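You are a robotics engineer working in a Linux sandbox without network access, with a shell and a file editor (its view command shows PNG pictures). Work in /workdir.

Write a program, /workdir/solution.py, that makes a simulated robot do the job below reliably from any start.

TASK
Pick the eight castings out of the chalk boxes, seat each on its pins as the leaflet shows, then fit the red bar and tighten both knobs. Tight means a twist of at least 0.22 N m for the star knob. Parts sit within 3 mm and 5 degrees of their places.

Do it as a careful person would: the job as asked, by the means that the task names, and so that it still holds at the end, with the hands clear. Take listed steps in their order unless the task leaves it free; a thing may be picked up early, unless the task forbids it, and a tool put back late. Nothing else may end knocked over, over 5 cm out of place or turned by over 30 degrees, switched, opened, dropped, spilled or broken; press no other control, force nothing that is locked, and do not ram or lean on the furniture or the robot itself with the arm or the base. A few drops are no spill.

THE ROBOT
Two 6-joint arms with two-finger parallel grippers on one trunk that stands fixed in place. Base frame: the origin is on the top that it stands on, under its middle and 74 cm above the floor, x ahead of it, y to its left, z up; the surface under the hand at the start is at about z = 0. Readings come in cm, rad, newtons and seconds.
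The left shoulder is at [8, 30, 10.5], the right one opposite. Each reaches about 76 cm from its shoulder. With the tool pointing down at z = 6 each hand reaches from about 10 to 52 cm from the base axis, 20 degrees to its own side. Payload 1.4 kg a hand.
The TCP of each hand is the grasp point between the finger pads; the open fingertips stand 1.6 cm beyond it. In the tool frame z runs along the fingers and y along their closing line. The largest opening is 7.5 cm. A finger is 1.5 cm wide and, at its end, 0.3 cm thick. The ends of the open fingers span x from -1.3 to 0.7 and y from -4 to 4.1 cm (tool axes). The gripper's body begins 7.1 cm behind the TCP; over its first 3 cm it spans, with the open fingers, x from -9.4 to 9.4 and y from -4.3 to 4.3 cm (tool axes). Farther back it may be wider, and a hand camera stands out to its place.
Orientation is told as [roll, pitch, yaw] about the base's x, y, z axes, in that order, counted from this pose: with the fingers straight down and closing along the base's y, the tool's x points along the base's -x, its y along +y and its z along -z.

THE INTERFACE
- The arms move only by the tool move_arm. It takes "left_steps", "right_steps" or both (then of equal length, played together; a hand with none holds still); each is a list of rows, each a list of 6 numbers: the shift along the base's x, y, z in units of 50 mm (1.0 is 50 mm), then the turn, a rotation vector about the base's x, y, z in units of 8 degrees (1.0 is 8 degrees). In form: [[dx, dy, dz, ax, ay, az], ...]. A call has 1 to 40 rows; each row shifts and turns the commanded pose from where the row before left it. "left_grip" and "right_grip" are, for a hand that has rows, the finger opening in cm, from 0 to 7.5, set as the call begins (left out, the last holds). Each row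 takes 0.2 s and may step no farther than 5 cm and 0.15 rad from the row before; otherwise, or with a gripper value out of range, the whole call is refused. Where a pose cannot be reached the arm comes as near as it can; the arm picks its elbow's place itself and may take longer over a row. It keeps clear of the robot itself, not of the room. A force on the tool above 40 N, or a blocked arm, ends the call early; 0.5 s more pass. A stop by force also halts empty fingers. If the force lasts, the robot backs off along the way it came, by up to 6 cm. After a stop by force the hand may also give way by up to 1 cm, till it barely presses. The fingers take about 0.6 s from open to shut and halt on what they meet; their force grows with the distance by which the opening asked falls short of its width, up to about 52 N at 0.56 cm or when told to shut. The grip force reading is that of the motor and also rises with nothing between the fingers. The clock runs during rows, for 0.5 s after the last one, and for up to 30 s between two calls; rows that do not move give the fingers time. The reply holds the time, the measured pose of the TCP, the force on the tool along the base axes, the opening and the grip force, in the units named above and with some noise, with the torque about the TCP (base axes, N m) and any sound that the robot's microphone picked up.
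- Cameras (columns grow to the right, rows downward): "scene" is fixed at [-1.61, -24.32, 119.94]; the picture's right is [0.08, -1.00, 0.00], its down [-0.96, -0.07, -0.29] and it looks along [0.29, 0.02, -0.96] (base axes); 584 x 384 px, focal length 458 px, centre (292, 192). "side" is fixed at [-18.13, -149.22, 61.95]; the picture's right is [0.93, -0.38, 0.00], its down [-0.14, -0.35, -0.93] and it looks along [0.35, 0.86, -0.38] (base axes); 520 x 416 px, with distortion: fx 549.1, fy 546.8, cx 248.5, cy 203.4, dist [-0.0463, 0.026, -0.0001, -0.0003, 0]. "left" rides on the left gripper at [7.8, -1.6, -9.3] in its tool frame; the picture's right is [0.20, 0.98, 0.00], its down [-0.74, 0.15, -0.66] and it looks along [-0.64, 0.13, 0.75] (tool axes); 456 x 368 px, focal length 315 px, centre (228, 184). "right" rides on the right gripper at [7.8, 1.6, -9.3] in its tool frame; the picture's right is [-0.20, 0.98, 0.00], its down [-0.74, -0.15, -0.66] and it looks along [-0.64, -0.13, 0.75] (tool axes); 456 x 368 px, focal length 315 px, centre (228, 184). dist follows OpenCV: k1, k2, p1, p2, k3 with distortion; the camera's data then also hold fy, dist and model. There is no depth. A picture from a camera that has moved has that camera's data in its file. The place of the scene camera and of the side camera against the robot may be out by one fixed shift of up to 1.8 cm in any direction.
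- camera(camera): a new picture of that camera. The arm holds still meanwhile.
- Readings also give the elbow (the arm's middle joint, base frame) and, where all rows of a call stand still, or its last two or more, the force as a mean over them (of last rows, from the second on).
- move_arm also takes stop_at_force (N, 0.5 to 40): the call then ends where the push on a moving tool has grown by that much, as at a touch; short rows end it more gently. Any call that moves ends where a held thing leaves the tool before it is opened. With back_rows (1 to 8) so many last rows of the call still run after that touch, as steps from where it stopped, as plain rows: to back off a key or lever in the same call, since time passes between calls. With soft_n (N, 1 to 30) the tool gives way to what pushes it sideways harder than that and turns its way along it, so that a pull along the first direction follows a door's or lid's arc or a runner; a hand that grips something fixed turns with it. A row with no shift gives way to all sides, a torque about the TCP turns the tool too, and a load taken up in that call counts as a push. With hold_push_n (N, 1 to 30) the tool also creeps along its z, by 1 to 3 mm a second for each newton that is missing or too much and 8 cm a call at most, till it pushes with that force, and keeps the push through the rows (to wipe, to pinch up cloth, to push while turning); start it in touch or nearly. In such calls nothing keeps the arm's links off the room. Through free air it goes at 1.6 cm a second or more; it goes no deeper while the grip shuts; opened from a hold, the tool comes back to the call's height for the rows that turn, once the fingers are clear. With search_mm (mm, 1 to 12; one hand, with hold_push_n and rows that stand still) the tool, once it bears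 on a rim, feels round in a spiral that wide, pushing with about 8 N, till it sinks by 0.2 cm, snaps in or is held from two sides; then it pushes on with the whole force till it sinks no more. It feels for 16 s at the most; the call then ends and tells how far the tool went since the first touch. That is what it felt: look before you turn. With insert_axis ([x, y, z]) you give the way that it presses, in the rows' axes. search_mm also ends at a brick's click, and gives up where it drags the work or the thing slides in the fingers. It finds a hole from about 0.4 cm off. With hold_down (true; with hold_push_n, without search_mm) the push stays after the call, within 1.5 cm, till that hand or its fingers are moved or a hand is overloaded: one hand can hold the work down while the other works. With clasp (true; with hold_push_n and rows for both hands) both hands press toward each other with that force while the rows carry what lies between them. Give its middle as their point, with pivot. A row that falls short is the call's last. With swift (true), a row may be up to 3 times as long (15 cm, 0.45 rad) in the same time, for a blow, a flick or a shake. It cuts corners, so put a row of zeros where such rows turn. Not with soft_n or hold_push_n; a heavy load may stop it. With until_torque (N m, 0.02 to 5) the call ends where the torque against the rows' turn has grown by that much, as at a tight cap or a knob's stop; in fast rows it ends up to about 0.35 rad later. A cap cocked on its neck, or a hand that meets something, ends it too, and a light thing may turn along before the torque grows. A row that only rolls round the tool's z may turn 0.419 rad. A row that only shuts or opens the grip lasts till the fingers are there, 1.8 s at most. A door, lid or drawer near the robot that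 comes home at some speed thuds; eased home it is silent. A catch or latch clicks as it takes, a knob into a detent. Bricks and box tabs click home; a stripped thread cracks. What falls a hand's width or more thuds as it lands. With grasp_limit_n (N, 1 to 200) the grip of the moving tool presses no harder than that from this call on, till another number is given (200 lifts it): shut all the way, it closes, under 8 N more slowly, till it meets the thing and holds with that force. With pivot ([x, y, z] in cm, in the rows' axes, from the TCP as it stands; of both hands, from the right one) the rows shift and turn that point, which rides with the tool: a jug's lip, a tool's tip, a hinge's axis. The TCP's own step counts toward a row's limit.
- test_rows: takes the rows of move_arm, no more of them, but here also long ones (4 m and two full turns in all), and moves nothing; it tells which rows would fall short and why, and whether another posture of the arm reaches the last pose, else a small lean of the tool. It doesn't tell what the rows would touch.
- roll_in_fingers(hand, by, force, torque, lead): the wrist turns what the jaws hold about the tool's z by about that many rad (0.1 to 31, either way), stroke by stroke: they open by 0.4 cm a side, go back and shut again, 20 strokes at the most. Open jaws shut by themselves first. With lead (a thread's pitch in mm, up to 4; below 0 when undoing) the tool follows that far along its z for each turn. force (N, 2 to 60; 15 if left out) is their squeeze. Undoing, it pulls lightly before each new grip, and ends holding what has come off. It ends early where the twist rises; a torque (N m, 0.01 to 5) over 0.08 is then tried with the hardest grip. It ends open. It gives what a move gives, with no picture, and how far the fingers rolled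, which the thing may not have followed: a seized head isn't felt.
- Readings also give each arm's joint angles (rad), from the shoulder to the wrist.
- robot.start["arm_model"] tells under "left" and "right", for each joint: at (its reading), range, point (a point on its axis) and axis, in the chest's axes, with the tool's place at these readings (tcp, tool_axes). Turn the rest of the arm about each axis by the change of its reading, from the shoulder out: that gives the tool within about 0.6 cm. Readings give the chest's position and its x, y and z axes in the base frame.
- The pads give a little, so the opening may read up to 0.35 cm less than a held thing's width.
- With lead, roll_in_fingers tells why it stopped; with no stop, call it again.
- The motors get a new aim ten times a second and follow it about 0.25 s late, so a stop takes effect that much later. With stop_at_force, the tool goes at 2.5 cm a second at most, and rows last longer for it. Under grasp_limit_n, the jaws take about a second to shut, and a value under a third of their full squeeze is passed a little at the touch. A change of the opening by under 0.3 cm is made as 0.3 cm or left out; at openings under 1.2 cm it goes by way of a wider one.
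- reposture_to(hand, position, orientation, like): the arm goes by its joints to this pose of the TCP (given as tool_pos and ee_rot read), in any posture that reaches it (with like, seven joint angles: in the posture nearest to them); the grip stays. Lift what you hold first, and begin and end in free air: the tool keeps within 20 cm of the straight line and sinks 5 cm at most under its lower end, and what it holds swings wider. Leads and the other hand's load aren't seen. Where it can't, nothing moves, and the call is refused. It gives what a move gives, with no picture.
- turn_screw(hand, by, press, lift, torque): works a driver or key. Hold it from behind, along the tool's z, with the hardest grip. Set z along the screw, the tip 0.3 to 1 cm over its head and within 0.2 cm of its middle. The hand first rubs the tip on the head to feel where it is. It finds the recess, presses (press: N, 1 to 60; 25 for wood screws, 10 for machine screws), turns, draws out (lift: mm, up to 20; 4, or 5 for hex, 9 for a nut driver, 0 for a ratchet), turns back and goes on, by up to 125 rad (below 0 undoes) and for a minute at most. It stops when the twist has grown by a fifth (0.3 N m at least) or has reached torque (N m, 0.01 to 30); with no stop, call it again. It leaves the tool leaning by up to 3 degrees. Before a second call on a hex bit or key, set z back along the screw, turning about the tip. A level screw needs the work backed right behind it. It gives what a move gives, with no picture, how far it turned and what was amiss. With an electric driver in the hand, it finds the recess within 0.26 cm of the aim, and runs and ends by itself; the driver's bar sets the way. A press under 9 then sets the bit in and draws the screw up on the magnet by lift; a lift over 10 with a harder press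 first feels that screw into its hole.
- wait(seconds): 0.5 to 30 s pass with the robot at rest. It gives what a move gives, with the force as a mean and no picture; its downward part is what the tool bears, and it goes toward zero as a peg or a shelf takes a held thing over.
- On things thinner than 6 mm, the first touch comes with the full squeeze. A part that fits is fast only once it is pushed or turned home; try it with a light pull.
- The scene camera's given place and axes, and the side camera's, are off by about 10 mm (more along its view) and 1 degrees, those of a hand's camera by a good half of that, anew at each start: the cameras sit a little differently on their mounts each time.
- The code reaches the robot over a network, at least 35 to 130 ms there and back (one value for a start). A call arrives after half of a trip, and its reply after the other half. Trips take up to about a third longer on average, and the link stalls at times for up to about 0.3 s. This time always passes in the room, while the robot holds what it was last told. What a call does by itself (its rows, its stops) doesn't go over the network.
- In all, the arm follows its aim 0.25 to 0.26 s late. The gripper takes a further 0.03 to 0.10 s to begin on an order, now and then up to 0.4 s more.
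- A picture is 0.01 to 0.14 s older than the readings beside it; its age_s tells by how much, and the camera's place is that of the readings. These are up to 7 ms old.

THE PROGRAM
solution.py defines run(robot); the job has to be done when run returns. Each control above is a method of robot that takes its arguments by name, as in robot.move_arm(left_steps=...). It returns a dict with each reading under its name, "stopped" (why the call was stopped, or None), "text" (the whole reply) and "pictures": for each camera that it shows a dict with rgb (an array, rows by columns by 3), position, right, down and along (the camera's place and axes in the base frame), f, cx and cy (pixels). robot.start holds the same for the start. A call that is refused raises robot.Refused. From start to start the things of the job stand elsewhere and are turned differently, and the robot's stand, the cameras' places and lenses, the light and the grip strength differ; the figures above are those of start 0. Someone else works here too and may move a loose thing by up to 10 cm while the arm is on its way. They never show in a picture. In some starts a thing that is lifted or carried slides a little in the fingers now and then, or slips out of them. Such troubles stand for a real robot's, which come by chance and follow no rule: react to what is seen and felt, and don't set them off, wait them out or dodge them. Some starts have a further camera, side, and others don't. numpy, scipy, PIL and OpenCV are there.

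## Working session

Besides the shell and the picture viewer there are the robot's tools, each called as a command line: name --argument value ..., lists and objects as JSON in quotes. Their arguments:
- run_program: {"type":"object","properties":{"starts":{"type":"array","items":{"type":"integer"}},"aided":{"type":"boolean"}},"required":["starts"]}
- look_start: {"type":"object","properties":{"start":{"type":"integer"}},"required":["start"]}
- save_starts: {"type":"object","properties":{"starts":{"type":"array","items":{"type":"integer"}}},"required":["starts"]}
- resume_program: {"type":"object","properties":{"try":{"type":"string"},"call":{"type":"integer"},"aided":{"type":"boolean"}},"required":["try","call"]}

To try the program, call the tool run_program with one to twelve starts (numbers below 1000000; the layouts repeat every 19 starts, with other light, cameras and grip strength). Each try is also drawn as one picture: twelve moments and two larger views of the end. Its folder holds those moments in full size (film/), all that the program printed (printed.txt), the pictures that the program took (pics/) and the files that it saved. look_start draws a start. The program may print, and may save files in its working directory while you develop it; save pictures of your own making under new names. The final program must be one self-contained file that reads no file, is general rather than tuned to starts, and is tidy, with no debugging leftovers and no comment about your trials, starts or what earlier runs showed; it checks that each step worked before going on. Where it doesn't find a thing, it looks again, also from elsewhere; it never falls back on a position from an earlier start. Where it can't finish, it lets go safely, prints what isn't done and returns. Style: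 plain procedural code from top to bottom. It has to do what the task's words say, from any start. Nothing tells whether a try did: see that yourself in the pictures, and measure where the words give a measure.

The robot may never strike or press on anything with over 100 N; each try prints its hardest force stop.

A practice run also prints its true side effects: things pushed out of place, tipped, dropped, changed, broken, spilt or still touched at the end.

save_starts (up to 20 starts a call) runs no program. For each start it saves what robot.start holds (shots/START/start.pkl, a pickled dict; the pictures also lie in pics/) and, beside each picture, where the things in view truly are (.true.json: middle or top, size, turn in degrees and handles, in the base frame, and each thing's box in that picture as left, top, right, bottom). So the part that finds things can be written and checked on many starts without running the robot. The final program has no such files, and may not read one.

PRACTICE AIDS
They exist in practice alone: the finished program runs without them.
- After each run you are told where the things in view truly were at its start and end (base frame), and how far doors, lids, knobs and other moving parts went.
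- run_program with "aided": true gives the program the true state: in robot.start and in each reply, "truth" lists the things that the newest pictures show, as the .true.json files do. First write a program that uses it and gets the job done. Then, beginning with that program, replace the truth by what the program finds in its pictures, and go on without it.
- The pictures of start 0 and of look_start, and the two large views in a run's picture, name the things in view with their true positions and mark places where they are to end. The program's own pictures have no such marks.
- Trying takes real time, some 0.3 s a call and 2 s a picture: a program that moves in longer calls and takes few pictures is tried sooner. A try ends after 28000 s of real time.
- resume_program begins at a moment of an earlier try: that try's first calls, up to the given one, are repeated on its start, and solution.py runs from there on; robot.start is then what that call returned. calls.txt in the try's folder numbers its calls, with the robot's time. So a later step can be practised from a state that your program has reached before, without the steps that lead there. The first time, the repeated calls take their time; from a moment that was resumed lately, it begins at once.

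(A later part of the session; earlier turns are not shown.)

run_program --starts '[19,20,21,22,23,24,25,26,27,28,29,30]' --aided true

```text
start 19: the program ran to its end; ended at 1082 s after 552 calls; force stops 0; side effects: none; picture: runs/011_start19/film.png
truly, at the start (base frame, cm): left-hand steering arm middle [35.5, -70.9, 1.0], turned -126.0 degrees; right-hand hub carrier middle [8.8, -13.2, 1.0], turned -136.0 degrees; drop link middle [29.6, 23.8, 1.0], turned -66.0 degrees; right-hand caliper bracket middle [13.3, -53.4, 1.0], turned 97.0 degrees; left-hand caliper bracket middle [32.9, 2.0, 1.0], turned -108.0 degrees; wishbone middle [45.4, -49.8, 1.0], turned 66.0 degrees; right-hand steering arm middle [11.7, 15.3, 1.0], turned -167.0 degrees; left-hand hub carrier middle [50.8, -72.1, 1.0], turned -7.0 degrees; keeper bar middle [50.5, -19.4, 1.2], turned -90.0 degrees; star knob middle [50.0, 12.3, 1.4], turned 14.0 degrees; star knob middle [63.4, -58.9, 1.4], turned 2.0 degrees; calculator middle [66.5, 31.0, 1.0], turned -102.0 degrees
truly, at the end (base frame, cm): left-hand steering arm middle [37.7, -14.2, 2.8], turned -90.0 degrees; right-hand hub carrier middle [37.6, -21.4, 2.8], turned -90.0 degrees; drop link middle [37.7, -28.6, 2.8], turned -90.0 degrees; right-hand caliper bracket middle [37.7, -35.8, 2.8], turned -90.0 degrees; left-hand caliper bracket middle [26.3, -14.2, 2.8], turned 90.0 degrees; wishbone middle [26.7, -21.4, 2.8], turned 90.0 degrees; right-hand steering arm middle [26.3, -28.6, 2.8], turned 90.0 degrees; left-hand hub carrier middle [26.4, -35.8, 2.8], turned 90.0 degrees; keeper bar middle [32.0, -25.1, 5.0], turned 90.0 degrees; star knob middle [32.0, -9.2, 6.0], turned -45.0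 degrees; star knob middle [63.4, -58.9, 1.4], turned 2.0 degrees
Not done: right knob

start 20: the program ran to its end; ended at 1208 s after 553 calls; force stops 0; side effects: none; picture: runs/011_start20/film.png
truly, at the start (base frame, cm): left-hand steering arm middle [26.4, -60.5, 1.0], turned 120.0 degrees; right-hand hub carrier middle [13.1, -13.8, 1.0], turned -16.0 degrees; drop link middle [47.5, 15.2, 1.0], turned 165.0 degrees; right-hand caliper bracket middle [17.0, -47.1, 1.0], turned 106.0 degrees; left-hand caliper bracket middle [45.1, -1.8, 1.0], turned 72.0 degrees; wishbone middle [54.3, -50.2, 1.0], turned -71.0 degrees; right-hand steering arm middle [9.0, 10.3, 1.0], turned 0.0 degrees; left-hand hub carrier middle [7.7, -63.1, 1.0], turned -151.0 degrees; keeper bar middle [47.9, -26.5, 1.2], turned -93.0 degrees; star knob middle [37.8, 7.0, 1.4], turned 147.0 degrees; star knob middle [46.4, -68.8, 1.4], turned 44.0 degrees; pin jig leaflet middle [65.0, -19.0, 13.3], turned -91.0 degrees; calculator middle [66.5, 31.0, 1.0], turned -102.0 degrees
truly, at the end (base frame, cm): left-hand steering arm middle [37.7, -14.2, 2.8], turned -90.0 degrees; right-hand hub carrier middle [37.6, -21.4, 2.8], turned -90.0 degrees; drop link middle [37.7, -28.6, 2.8], turned -90.0 degrees; right-hand caliper bracket middle [37.7, -35.8, 2.8], turned -90.0 degrees; left-hand caliper bracket middle [26.3, -14.2, 2.8], turned 90.0 degrees; wishbone middle [26.7, -21.4, 2.8], turned 90.0 degrees; right-hand steering arm middle [26.4, -28.6, 2.8], turned 90.0 degrees; left-hand hub carrier middle [26.4, -35.8, 2.8], turned 91.0 degrees; keeper bar middle [31.9, -25.1, 5.0], turned -90.0 degrees; star knob middle [32.0, -9.2, 6.0], turned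 121.0 degrees; star knob middle [32.0, -40.8, 6.0], turned 179.0 degrees
Not done: right knob

start 21: the program ran to its end; ended at 381 s after 143 calls; force stops 0; side effects: none; picture: runs/011_start21/film.png
truly, at the start (base frame, cm): left-hand steering arm middle [44.0, -63.0, 1.0], turned 89.0 degrees; right-hand hub carrier middle [4.7, -12.2, 1.0], turned 85.0 degrees; drop link middle [49.4, 16.4, 1.0], turned -91.0 degrees; right-hand caliper bracket middle [8.4, -62.0, 1.0], turned 105.0 degrees; left-hand caliper bracket middle [31.8, 4.1, 1.0], turned 34.0 degrees; wishbone middle [31.2, -62.6, 1.0], turned -173.0 degrees; right-hand steering arm middle [16.3, 11.1, 1.0], turned 66.0 degrees; left-hand hub carrier middle [29.9, -49.2, 1.0], turned -12.0 degrees; keeper bar middle [48.7, -32.6, 1.2], turned -90.0 degrees; star knob middle [60.9, 2.9, 1.4], turned 85.0 degrees; star knob middle [52.9, -56.5, 1.4], turned 111.0 degrees; calculator middle [66.5, 31.0, 1.0], turned -102.0 degrees
truly, at the end (base frame, cm): left-hand steering arm middle [37.7, -14.2, 2.8], turned -90.0 degrees; right-hand hub carrier middle [4.7, -12.2, 1.0], turned 85.0 degrees; drop link middle [49.4, 16.4, 1.0], turned -91.0 degrees; right-hand caliper bracket middle [8.4, -62.0, 1.0], turned 105.0 degrees; left-hand caliper bracket middle [31.8, 4.1, 1.0], turned 34.0 degrees; wishbone middle [31.2, -62.6, 1.0], turned -173.0 degrees; right-hand steering arm middle [16.3, 11.1, 1.0], turned 66.0 degrees; left-hand hub carrier middle [29.9, -49.2, 1.0], turned -12.0 degrees; keeper bar middle [48.7, -32.6, 1.2], turned -90.0 degrees; star knob middle [60.9, 2.9, 1.4], turned 85.0 degrees; star knob middle [52.9, -56.5, 1.4], turned 111.0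 degrees
Not done: far hub carrier, drop link, far caliper bracket, near caliper bracket, wishbone, near steering arm, near hub carrier, red bar, left knob, right knob

start 22: the program ran to its end; ended at 1368 s after 596 calls; force stops 0; side effects: none; picture: runs/011_start22/film.png
truly, at the start (base frame, cm): left-hand steering arm middle [57.3, -21.1, 1.0], turned -175.0 degrees; right-hand hub carrier middle [9.7, 11.4, 1.0], turned -149.0 degrees; drop link middle [47.5, 49.7, 1.0], turned 154.0 degrees; right-hand caliper bracket middle [17.5, -13.2, 1.0], turned -105.0 degrees; left-hand caliper bracket middle [32.6, 39.1, 1.0], turned -64.0 degrees; wishbone middle [46.8, -28.8, 1.0], turned 161.0 degrees; right-hand steering arm middle [22.9, 60.3, 1.0], turned 21.0 degrees; left-hand hub carrier middle [35.5, -15.5, 1.0], turned 138.0 degrees; keeper bar middle [48.9, 16.1, 1.2], turned -85.0 degrees; star knob middle [37.4, 54.6, 1.4], turned 3.0 degrees; star knob middle [47.1, -7.4, 1.4], turned 49.0 degrees; pin jig leaflet middle [64.6, 12.6, 13.3], turned -92.0 degrees; tape measure middle [68.5, -46.0, 3.3], turned -60.0 degrees
truly, at the end (base frame, cm): left-hand steering arm middle [37.7, 20.8, 2.8], turned -91.0 degrees; right-hand hub carrier middle [37.6, 13.6, 2.8], turned -90.0 degrees; drop link middle [37.7, 6.4, 2.8], turned -90.0 degrees; right-hand caliper bracket middle [37.7, -0.8, 2.8], turned -90.0 degrees; left-hand caliper bracket middle [26.3, 20.8, 2.8], turned 90.0 degrees; wishbone middle [26.6, 13.6, 2.8], turned 90.0 degrees; right-hand steering arm middle [26.4, 6.4, 2.8], turned 90.0 degrees; left-hand hub carrier middle [26.4, -0.9, 2.8], turned 90.0 degrees; keeper bar middle [31.9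, 10.0, 5.0], turned -90.0 degrees; star knob middle [32.0, 25.8, 6.0], turned 9.0 degrees; star knob middle [32.0, -5.8, 6.0], turned 136.0 degrees
Done: castings seated, bar fitted, both knobs tight.

start 23: the program ran to its end; ended at 587 s after 299 calls; force stops 0; side effects: pj bar is still touched; picture: runs/011_start23/film.png
truly, at the start (base frame, cm): left-hand steering arm middle [27.4, -43.0, 1.0], turned 166.0 degrees; right-hand hub carrier middle [14.3, 14.9, 1.0], turned 26.0 degrees; drop link middle [32.4, 48.3, 1.0], turned 177.0 degrees; right-hand caliper bracket middle [37.7, -28.9, 1.0], turned 68.0 degrees; left-hand caliper bracket middle [37.6, 18.7, 1.0], turned -46.0 degrees; wishbone middle [38.0, -38.6, 1.0], turned 96.0 degrees; right-hand steering arm middle [21.5, 42.4, 1.0], turned 131.0 degrees; left-hand hub carrier middle [14.6, -47.1, 1.0], turned -141.0 degrees; keeper bar middle [49.4, -3.3, 1.2], turned -91.0 degrees; star knob middle [40.1, 38.6, 1.4], turned 107.0 degrees; star knob middle [52.4, -30.3, 1.4], turned -66.0 degrees; calculator middle [66.5, 51.0, 1.0], turned -102.0 degrees; pin jig leaflet middle [64.7, -0.4, 13.3], turned -91.0 degrees
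truly, at the end (base frame, cm): left-hand steering arm middle [37.7, 5.8, 2.8], turned -90.0 degrees; right-hand hub carrier middle [37.6, -1.4, 2.8], turned -90.0 degrees; drop link middle [37.7, -8.6, 2.8], turned -90.0 degrees; right-hand caliper bracket middle [37.7, -15.8, 2.8], turned -90.0 degrees; left-hand caliper bracket middle [26.3, 5.8, 2.8], turned 90.0 degrees; wishbone middle [26.7, -1.4, 2.8], turned 90.0 degrees; right-hand steering arm middle [26.3, -8.6, 2.8], turned 90.0 degrees; left-hand hub carrier middle [26.4, -15.8, 2.8], turned 90.0 degrees; keeper bar middle [33.2, -6.7, 6.1], turned -83.0 degrees; star knob middle [40.1, 38.6, 1.4], turned 107.0 degrees; star knob middle [52.4, -30.3, 1.4], turned -66.0 degrees; pin jig leaflet middle [64.7, -0.4, 13.3], turned -91.0 degrees
ue(arm['thing'])); return r
                     ~~~^^^^^^^^^^^^^
  File "solution.py", line 1403, in check_hold
    tried = [best_shift(pic, model["channel"], edges_of(model, pic, pose)[::2], pose, shifts) for pose in slid]
             ~~~~~~~~~~^^^^^^^^^^^^^^^^^^^^^^^^^^^^^^^^^^^^^^^^^^^^^^^^^^^^^^^^^^^^^^^^^^^^^^
  File "solution.py", line 282, in best_shift
    slope = sample(image, uv + normal) - sample(image, uv - normal)
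            ~~~~~~^^^^^^^^^^^^^^^^^^^^
  File "solution.py", line 249, in sample
    uv = (pixels.reshape(-1, pixels.shape[-2], 2) - 0.5).astype(np.float32)
          ~~~~~~~~~~~~~~^^^^^^^^^^^^^^^^^^^^^^^^^
ValueError: cannot reshape array of size 0 into shape (0,2)

start 24: the program ran to its end; ended at 452 s after 203 calls; force stops 0; side effects: none; picture: runs/011_start24/film.png
truly, at the start (base frame, cm): left-hand steering arm middle [23.6, -12.0, 1.0], turned -86.0 degrees; right-hand hub carrier middle [32.5, 43.0, 1.0], turned -84.0 degrees; drop link middle [21.6, 66.5, 1.0], turned 27.0 degrees; right-hand caliper bracket middle [24.6, -3.5, 1.0], turned -85.0 degrees; left-hand caliper bracket middle [38.8, 51.1, 1.0], turned 94.0 degrees; wishbone middle [59.5, -7.3, 1.0], turned 107.0 degrees; right-hand steering arm middle [21.3, 53.5, 1.0], turned 28.0 degrees; left-hand hub carrier middle [22.3, -31.5, 1.0], turned 134.0 degrees; keeper bar middle [42.4, 12.4, 1.2], turned -90.0 degrees; star knob middle [12.5, 40.2, 1.4], turned -178.0 degrees; star knob middle [38.0, -19.4, 1.4], turned -25.0 degrees; tape measure middle [63.5, -36.0, 3.3], turned -60.0 degrees
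truly, at the end (base frame, cm): left-hand steering arm middle [32.7, 30.8, 2.8], turned -90.0 degrees; right-hand hub carrier middle [32.6, 23.6, 2.8], turned -90.0 degrees; drop link middle [32.7, 16.4, 2.8], turned -90.0 degrees; right-hand caliper bracket middle [32.7, 9.2, 2.8], turned -90.0 degrees; left-hand caliper bracket middle [35.3, 52.8, 2.5], turned 83.0 degrees; wishbone middle [59.5, -7.3, 1.0], turned 107.0 degrees; right-hand steering arm middle [21.3, 53.5, 1.0], turned 28.0 degrees; left-hand hub carrier middle [22.3, -31.5, 1.0], turned 134.0 degrees; keeper bar middle [42.4, 12.4, 1.2], turned -90.0 degrees; star knob middle [12.5, 40.2, 1.4], turned -178.0 degrees; star knob middle [38.0, -19.4, 1.4], turned -25.0 degrees
Not done: near caliper bracket, wishbone, near steering arm, near hub carrier, red bar, left knob, right knob

start 25: the program ran to its end; ended at 556 s after 212 calls; force stops 0; side effects: none; picture: runs/011_start25/film.png
truly, at the start (base frame, cm): left-hand steering arm middle [41.5, -34.0, 1.0], turned 105.0 degrees; right-hand hub carrier middle [45.0, 28.2, 1.0], turned 87.0 degrees; drop link middle [9.8, 7.5, 1.0], turned -21.0 degrees; right-hand caliper bracket middle [25.3, -45.7, 1.0], turned -169.0 degrees; left-hand caliper bracket middle [32.0, 20.2, 1.0], turned 31.0 degrees; wishbone middle [22.8, -34.6, 1.0], turned -96.0 degrees; right-hand steering arm middle [23.6, 31.8, 1.0], turned 110.0 degrees; left-hand hub carrier middle [5.3, -45.7, 1.0], turned 46.0 degrees; keeper bar middle [45.6, -4.8, 1.2], turned -84.0 degrees; star knob middle [22.1, 12.6, 1.4], turned -172.0 degrees; star knob middle [44.0, -45.3, 1.4], turned -82.0 degrees; pin jig leaflet middle [60.9,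 -10.0, 13.3], turned -90.0 degrees; calculator middle [61.5, 46.0, 1.0], turned -102.0 degrees; tape measure middle [63.5, -66.0, 3.3], turned -60.0 degrees
truly, at the end (base frame, cm): left-hand steering arm middle [32.7, 0.8, 2.8], turned -90.0 degrees; right-hand hub carrier middle [32.6, -6.4, 2.8], turned -91.0 degrees; drop link middle [9.8, 7.5, 1.0], turned -21.0 degrees; right-hand caliper bracket middle [25.3, -45.7, 1.0], turned -169.0 degrees; left-hand caliper bracket middle [32.0, 20.2, 1.0], turned 31.0 degrees; wishbone middle [22.8, -34.6, 1.0], turned -96.0 degrees; right-hand steering arm middle [23.6, 31.8, 1.0], turned 110.0 degrees; left-hand hub carrier middle [5.3, -45.7, 1.0], turned 46.0 degrees; keeper bar middle [45.6, -4.8, 1.2], turned -84.0 degrees; star knob middle [22.1, 12.6, 1.4], turned -172.0 degrees; star knob middle [44.0, -45.3, 1.4], turned -82.0 degrees
Not done: drop link, far caliper bracket, near caliper bracket, wishbone, near steering arm, near hub carrier, red bar, left knob, right knob

start 26: the program ran to its end; ended at 484 s after 253 calls; force stops 0; side effects: none; picture: runs/011_start26/film.png
truly, at the start (base frame, cm): left-hand steering arm middle [41.1, -43.8, 1.0], turned 86.0 degrees; right-hand hub carrier middle [14.1, 14.7, 1.0], turned 118.0 degrees; drop link middle [29.8, 32.1, 1.0], turned -53.0 degrees; right-hand caliper bracket middle [23.6, -15.0, 1.0], turned 78.0 degrees; left-hand caliper bracket middle [45.0, 30.5, 1.0], turned 106.0 degrees; wishbone middle [21.7, -35.4, 1.0], turned 70.0 degrees; right-hand steering arm middle [20.7, 48.6, 1.0], turned -165.0 degrees; left-hand hub carrier middle [53.2, -26.6, 1.0], turned 3.0 degrees; keeper bar middle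 [47.7, 1.4, 1.2], turned -89.0 degrees; star knob middle [48.5, 38.9, 1.4], turned 92.0 degrees; star knob middle [41.2, -21.0, 1.4], turned 118.0 degrees; pin jig leaflet middle [66.4, 11.3, 13.3], turned -92.0 degrees; tape measure middle [68.5, -51.0, 3.3], turned -60.0 degrees; calculator middle [66.5, 61.0, 1.0], turned -102.0 degrees
truly, at the end (base frame, cm): left-hand steering arm middle [37.7, 15.8, 2.8], turned -90.0 degrees; right-hand hub carrier middle [37.6, 8.6, 2.8], turned -90.0 degrees; drop link middle [37.7, 1.4, 2.8], turned -90.0 degrees; right-hand caliper bracket middle [37.7, -5.8, 2.8], turned -90.0 degrees; left-hand caliper bracket middle [26.3, 15.8, 2.8], turned 90.0 degrees; wishbone middle [26.7, 8.6, 2.8], turned 90.0 degrees; right-hand steering arm middle [26.4, 1.4, 2.8], turned 90.0 degrees; left-hand hub carrier middle [53.2, -26.6, 1.0], turned 3.0 degrees; keeper bar middle [47.7, 1.4, 1.2], turned -89.0 degrees; star knob middle [48.5, 38.9, 1.4], turned 92.0 degrees; star knob middle [41.2, -21.0, 1.4], turned 118.0 degrees
Not done: near hub carrier, red bar, left knob, right knob

start 27: the program ran to its end; ended at 687 s after 342 calls; force stops 0; side effects: none; picture: runs/011_start27/film.png
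truly, at the start (base frame, cm): left-hand steering arm middle [42.6, -52.4, 1.0], turned -41.0 degrees; right-hand hub carrier middle [54.2, 23.4, 1.0], turned -24.0 degrees; drop link middle [41.9, 26.9, 1.0], turned 6.0 degrees; right-hand caliper bracket middle [14.1, -42.1, 1.0], turned 91.0 degrees; left-hand caliper bracket middle [13.9, 0.5, 1.0], turned -40.0 degrees; wishbone middle [60.4, -48.9, 1.0], turned -59.0 degrees; right-hand steering arm middle [24.2, 28.9, 1.0], turned -146.0 degrees; left-hand hub carrier middle [28.4, -49.0, 1.0], turned 50.0 degrees; keeper bar middle [49.8, -6.3, 1.2], turned 95.0 degrees; star knob middle [22.6, 10.3, 1.4], turned 77.0 degrees; star knob middle [41.6, -36.3, 1.4], turned 104.0 degrees; calculator middle [66.5, 41.0, 1.0], turned -102.0 degrees
truly, at the end (base frame, cm): left-hand steering arm middle [37.7, -4.2, 2.8], turned -90.0 degrees; right-hand hub carrier middle [37.6, -11.4, 2.8], turned -90.0 degrees; drop link middle [37.7, -18.6, 2.8], turned -90.0 degrees; right-hand caliper bracket middle [37.7, -25.8, 2.8], turned -90.0 degrees; left-hand caliper bracket middle [26.3, -4.2, 2.8], turned 90.0 degrees; wishbone middle [26.6, -11.4, 2.8], turned 90.0 degrees; right-hand steering arm middle [26.4, -18.6, 2.8], turned 90.0 degrees; left-hand hub carrier middle [26.4, -25.9, 2.8], turned 90.0 degrees; keeper bar middle [32.0, -15.0, 5.0], turned 90.0 degrees; star knob middle [22.6, 10.3, 1.4], turned 77.0 degrees; star knob middle [41.6, -36.3, 1.4], turned 104.0 degrees
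Not done: red bar, left knob, right knob

start 28: the program ran to its end; ended at 896 s after 529 calls; force stops 0; side effects: none; picture: runs/011_start28/film.png
truly, at the start (base frame, cm): left-hand steering arm middle [33.6, -20.0, 1.0], turned -173.0 degrees; right-hand hub carrier middle [9.9, 51.3, 1.0], turned -91.0 degrees; drop link middle [47.4, 64.7, 1.0], turned -96.0 degrees; right-hand caliper bracket middle [15.0, -1.9, 1.0], turned 137.0 degrees; left-hand caliper bracket middle [37.3, 55.5, 1.0], turned -62.0 degrees; wishbone middle [44.9, -4.0, 1.0], turned 43.0 degrees; right-hand steering arm middle [14.7, 64.8, 1.0], turned 63.0 degrees; left-hand hub carrier middle [18.9, -26.9, 1.0], turned -127.0 degrees; keeper bar middle [50.4, 27.2, 1.2], turned -90.0 degrees; star knob middle [60.9, 50.9, 1.4], turned -176.0 degrees; star knob middle [29.1, -9.4, 1.4], turned -42.0 degrees; tape measure middle [68.5, -31.0, 3.3], turned -60.0 degrees
truly, at the end (base frame, cm): left-hand steering arm middle [37.7, 35.8, 2.8], turned -90.0 degrees; right-hand hub carrier middle [37.6, 28.5, 2.8], turned -90.0 degrees; drop link middle [37.8, 21.4, 2.8], turned -90.0 degrees; right-hand caliper bracket middle [37.7, 14.2, 2.8], turned -90.0 degrees; left-hand caliper bracket middle [26.3, 35.8, 2.8], turned 90.0 degrees; wishbone middle [26.7, 28.6, 2.8], turned 89.0 degrees; right-hand steering arm middle [26.4, 21.4, 2.8], turned 90.0 degrees; left-hand hub carrier middle [26.4, 14.2, 2.8], turned 90.0 degrees; keeper bar middle [32.0, 25.0, 5.0], turned 90.0 degrees; star knob middle [60.9, 50.9, 1.4], turned -176.0 degrees; star knob middle [29.1, -9.4, 1.4], turned -42.0 degrees
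Not done: left knob, right knob

start 29: the program ran to its end; ended at 795 s after 385 calls; force stops 0; side effects: none; picture: runs/011_start29/film.png
truly, at the start (base frame, cm): left-hand steering arm middle [46.4, -68.1, 1.0], turned 18.0 degrees; right-hand hub carrier middle [28.6, 11.3, 1.0], turned -111.0 degrees; drop link middle [16.4, 2.1, 1.0], turned 173.0 degrees; right-hand caliper bracket middle [11.0, -47.9, 1.0], turned 141.0 degrees; left-hand caliper bracket middle [27.2, -2.0, 1.0], turned 145.0 degrees; wishbone middle [30.0, -55.9, 1.0], turned -117.0 degrees; right-hand steering arm middle [38.6, 25.4, 1.0], turned -177.0 degrees; left-hand hub carrier middle [16.7, -67.1, 1.0], turned 99.0 degrees; keeper bar middle [49.8, -35.8, 1.2], turned -91.0 degrees; star knob middle [50.0, -3.4, 1.4], turned -148.0 degrees; star knob middle [24.9, -46.4, 1.4], turned -97.0 degrees; calculator middle [66.5, 31.0, 1.0], turned -102.0 degrees
truly, at the end (base frame, cm): left-hand steering arm middle [37.7, -14.2, 2.8], turned -90.0 degrees; right-hand hub carrier middle [37.6, -21.4, 2.8], turned -90.0 degrees; drop link middle [37.7, -28.6, 2.8], turned -90.0 degrees; right-hand caliper bracket middle [37.6, -35.8, 2.8], turned -90.0 degrees; left-hand caliper bracket middle [26.3, -14.2, 2.8], turned 90.0 degrees; wishbone middle [26.6, -21.4, 2.8], turned 90.0 degrees; right-hand steering arm middle [26.3, -28.6, 2.8], turned 90.0 degrees; left-hand hub carrier middle [26.4, -35.8, 2.8], turned 90.0 degrees; keeper bar middle [32.0, -25.1, 5.0], turned 90.0 degrees; star knob middle [50.0, -3.4, 1.4], turned -148.0 degrees; star knob middle [24.9, -46.4, 1.4], turned -97.0 degrees
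Not done: red bar, left knob, right knob

start 30: the program ran to its end; ended at 1593 s after 723 calls; force stops 0; side effects: none; picture: runs/011_start30/film.png
truly, at the start (base frame, cm): left-hand steering arm middle [42.6, -30.1, 1.0], turned -19.0 degrees; right-hand hub carrier middle [23.5, 45.2, 1.0], turned -14.0 degrees; drop link middle [15.0, 59.6, 1.0], turned 142.0 degrees; right-hand caliper bracket middle [8.6, -13.8, 1.0], turned 58.0 degrees; left-hand caliper bracket middle [48.9, 47.8, 1.0], turned -40.0 degrees; wishbone middle [28.5, -14.2, 1.0], turned -159.0 degrees; right-hand steering arm middle [2.5, 49.2, 1.0], turned 121.0 degrees; left-hand hub carrier middle [24.4, -35.7, 1.0], turned -52.0 degrees; keeper bar middle [45.2, 15.9, 1.2], turned -97.0 degrees; star knob middle [35.3, 51.6, 1.4], turned 114.0 degrees; star knob middle [53.9, -16.4, 1.4], turned -138.0 degrees; pin jig leaflet middle [61.4, 17.1, 13.3], turned -90.0 degrees; tape measure middle [63.5, -41.0, 3.3], turned -60.0 degrees
truly, at the end (base frame, cm): left-hand steering arm middle [32.6, 25.8, 2.8], turned -90.0 degrees; right-hand hub carrier middle [32.6, 18.6, 2.8], turned -90.0 degrees; drop link middle [32.7, 11.4, 2.8], turned -89.0 degrees; right-hand caliper bracket middle [32.7, 4.2, 2.8], turned -90.0 degrees; left-hand caliper bracket middle [21.3, 25.8, 2.8], turned 90.0 degrees; wishbone middle [21.7, 18.6, 2.8], turned 90.0 degrees; right-hand steering arm middle [21.3, 11.4, 2.8], turned 90.0 degrees; left-hand hub carrier middle [21.4, 4.3, 2.8], turned 90.0 degrees; keeper bar middle [27.0, 15.1, 5.0], turned -90.0 degrees; star knob middle [27.0, 30.8, 6.0], turned 91.0 degrees; star knob middle [27.0, -0.8, 6.0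], turned -45.0 degrees
Done: castings seated, bar fitted, both knobs tight.
```

```bash
cd /workdir && ls && ls runs | tail -20 && wc -l src/*.py
```

```text
V.pkl
a1.py
a2.py
a3.py
a4.py
ba.py
ba2.pkl
ba2.py
ba3.py
ba4.py
build.sh
cal.py
dev.py
dv.py
e1.py
e2.py
e3.py
e4.py
e5.py
ed.py
fing.py
fing2.py
hooks.py
kin.py
lint.py
p1.txt
p2.txt
pics
pl.py
probeL.pkl
runs
shots
sol.py
solution.py
src
start0
t7.py
t_app.py
t_bias.py
t_cal.py
t_fr.py
t_hand.py
t_knob.py
t_mv.py
t_plan.py
t_probe.py
t_probe2.py
t_sc2.py
t_scene.py
truth.py
v
views.pkl
vis.py
x1.py
x2.py
007_start7
008_start10
008_start13
008_start3
008_start7
008_start8
009_start10
010_start10
011_start19
011_start20
011_start21
011_start22
011_start23
011_start24
011_start25
011_start26
011_start27
011_start28
011_start29
011_start30
  120 src/00_head.py
   99 src/10_geom.py
  112 src/20_edges.py
  147 src/30_models.py
  194 src/40_find.py
  254 src/50_arm.py
  155 src/60_see.py
  153 src/65_things.py
  102 src/70_plan.py
  183 src/80_handle.py
   70 src/85_knob.py
   75 src/90_run.py
 1664 total
```

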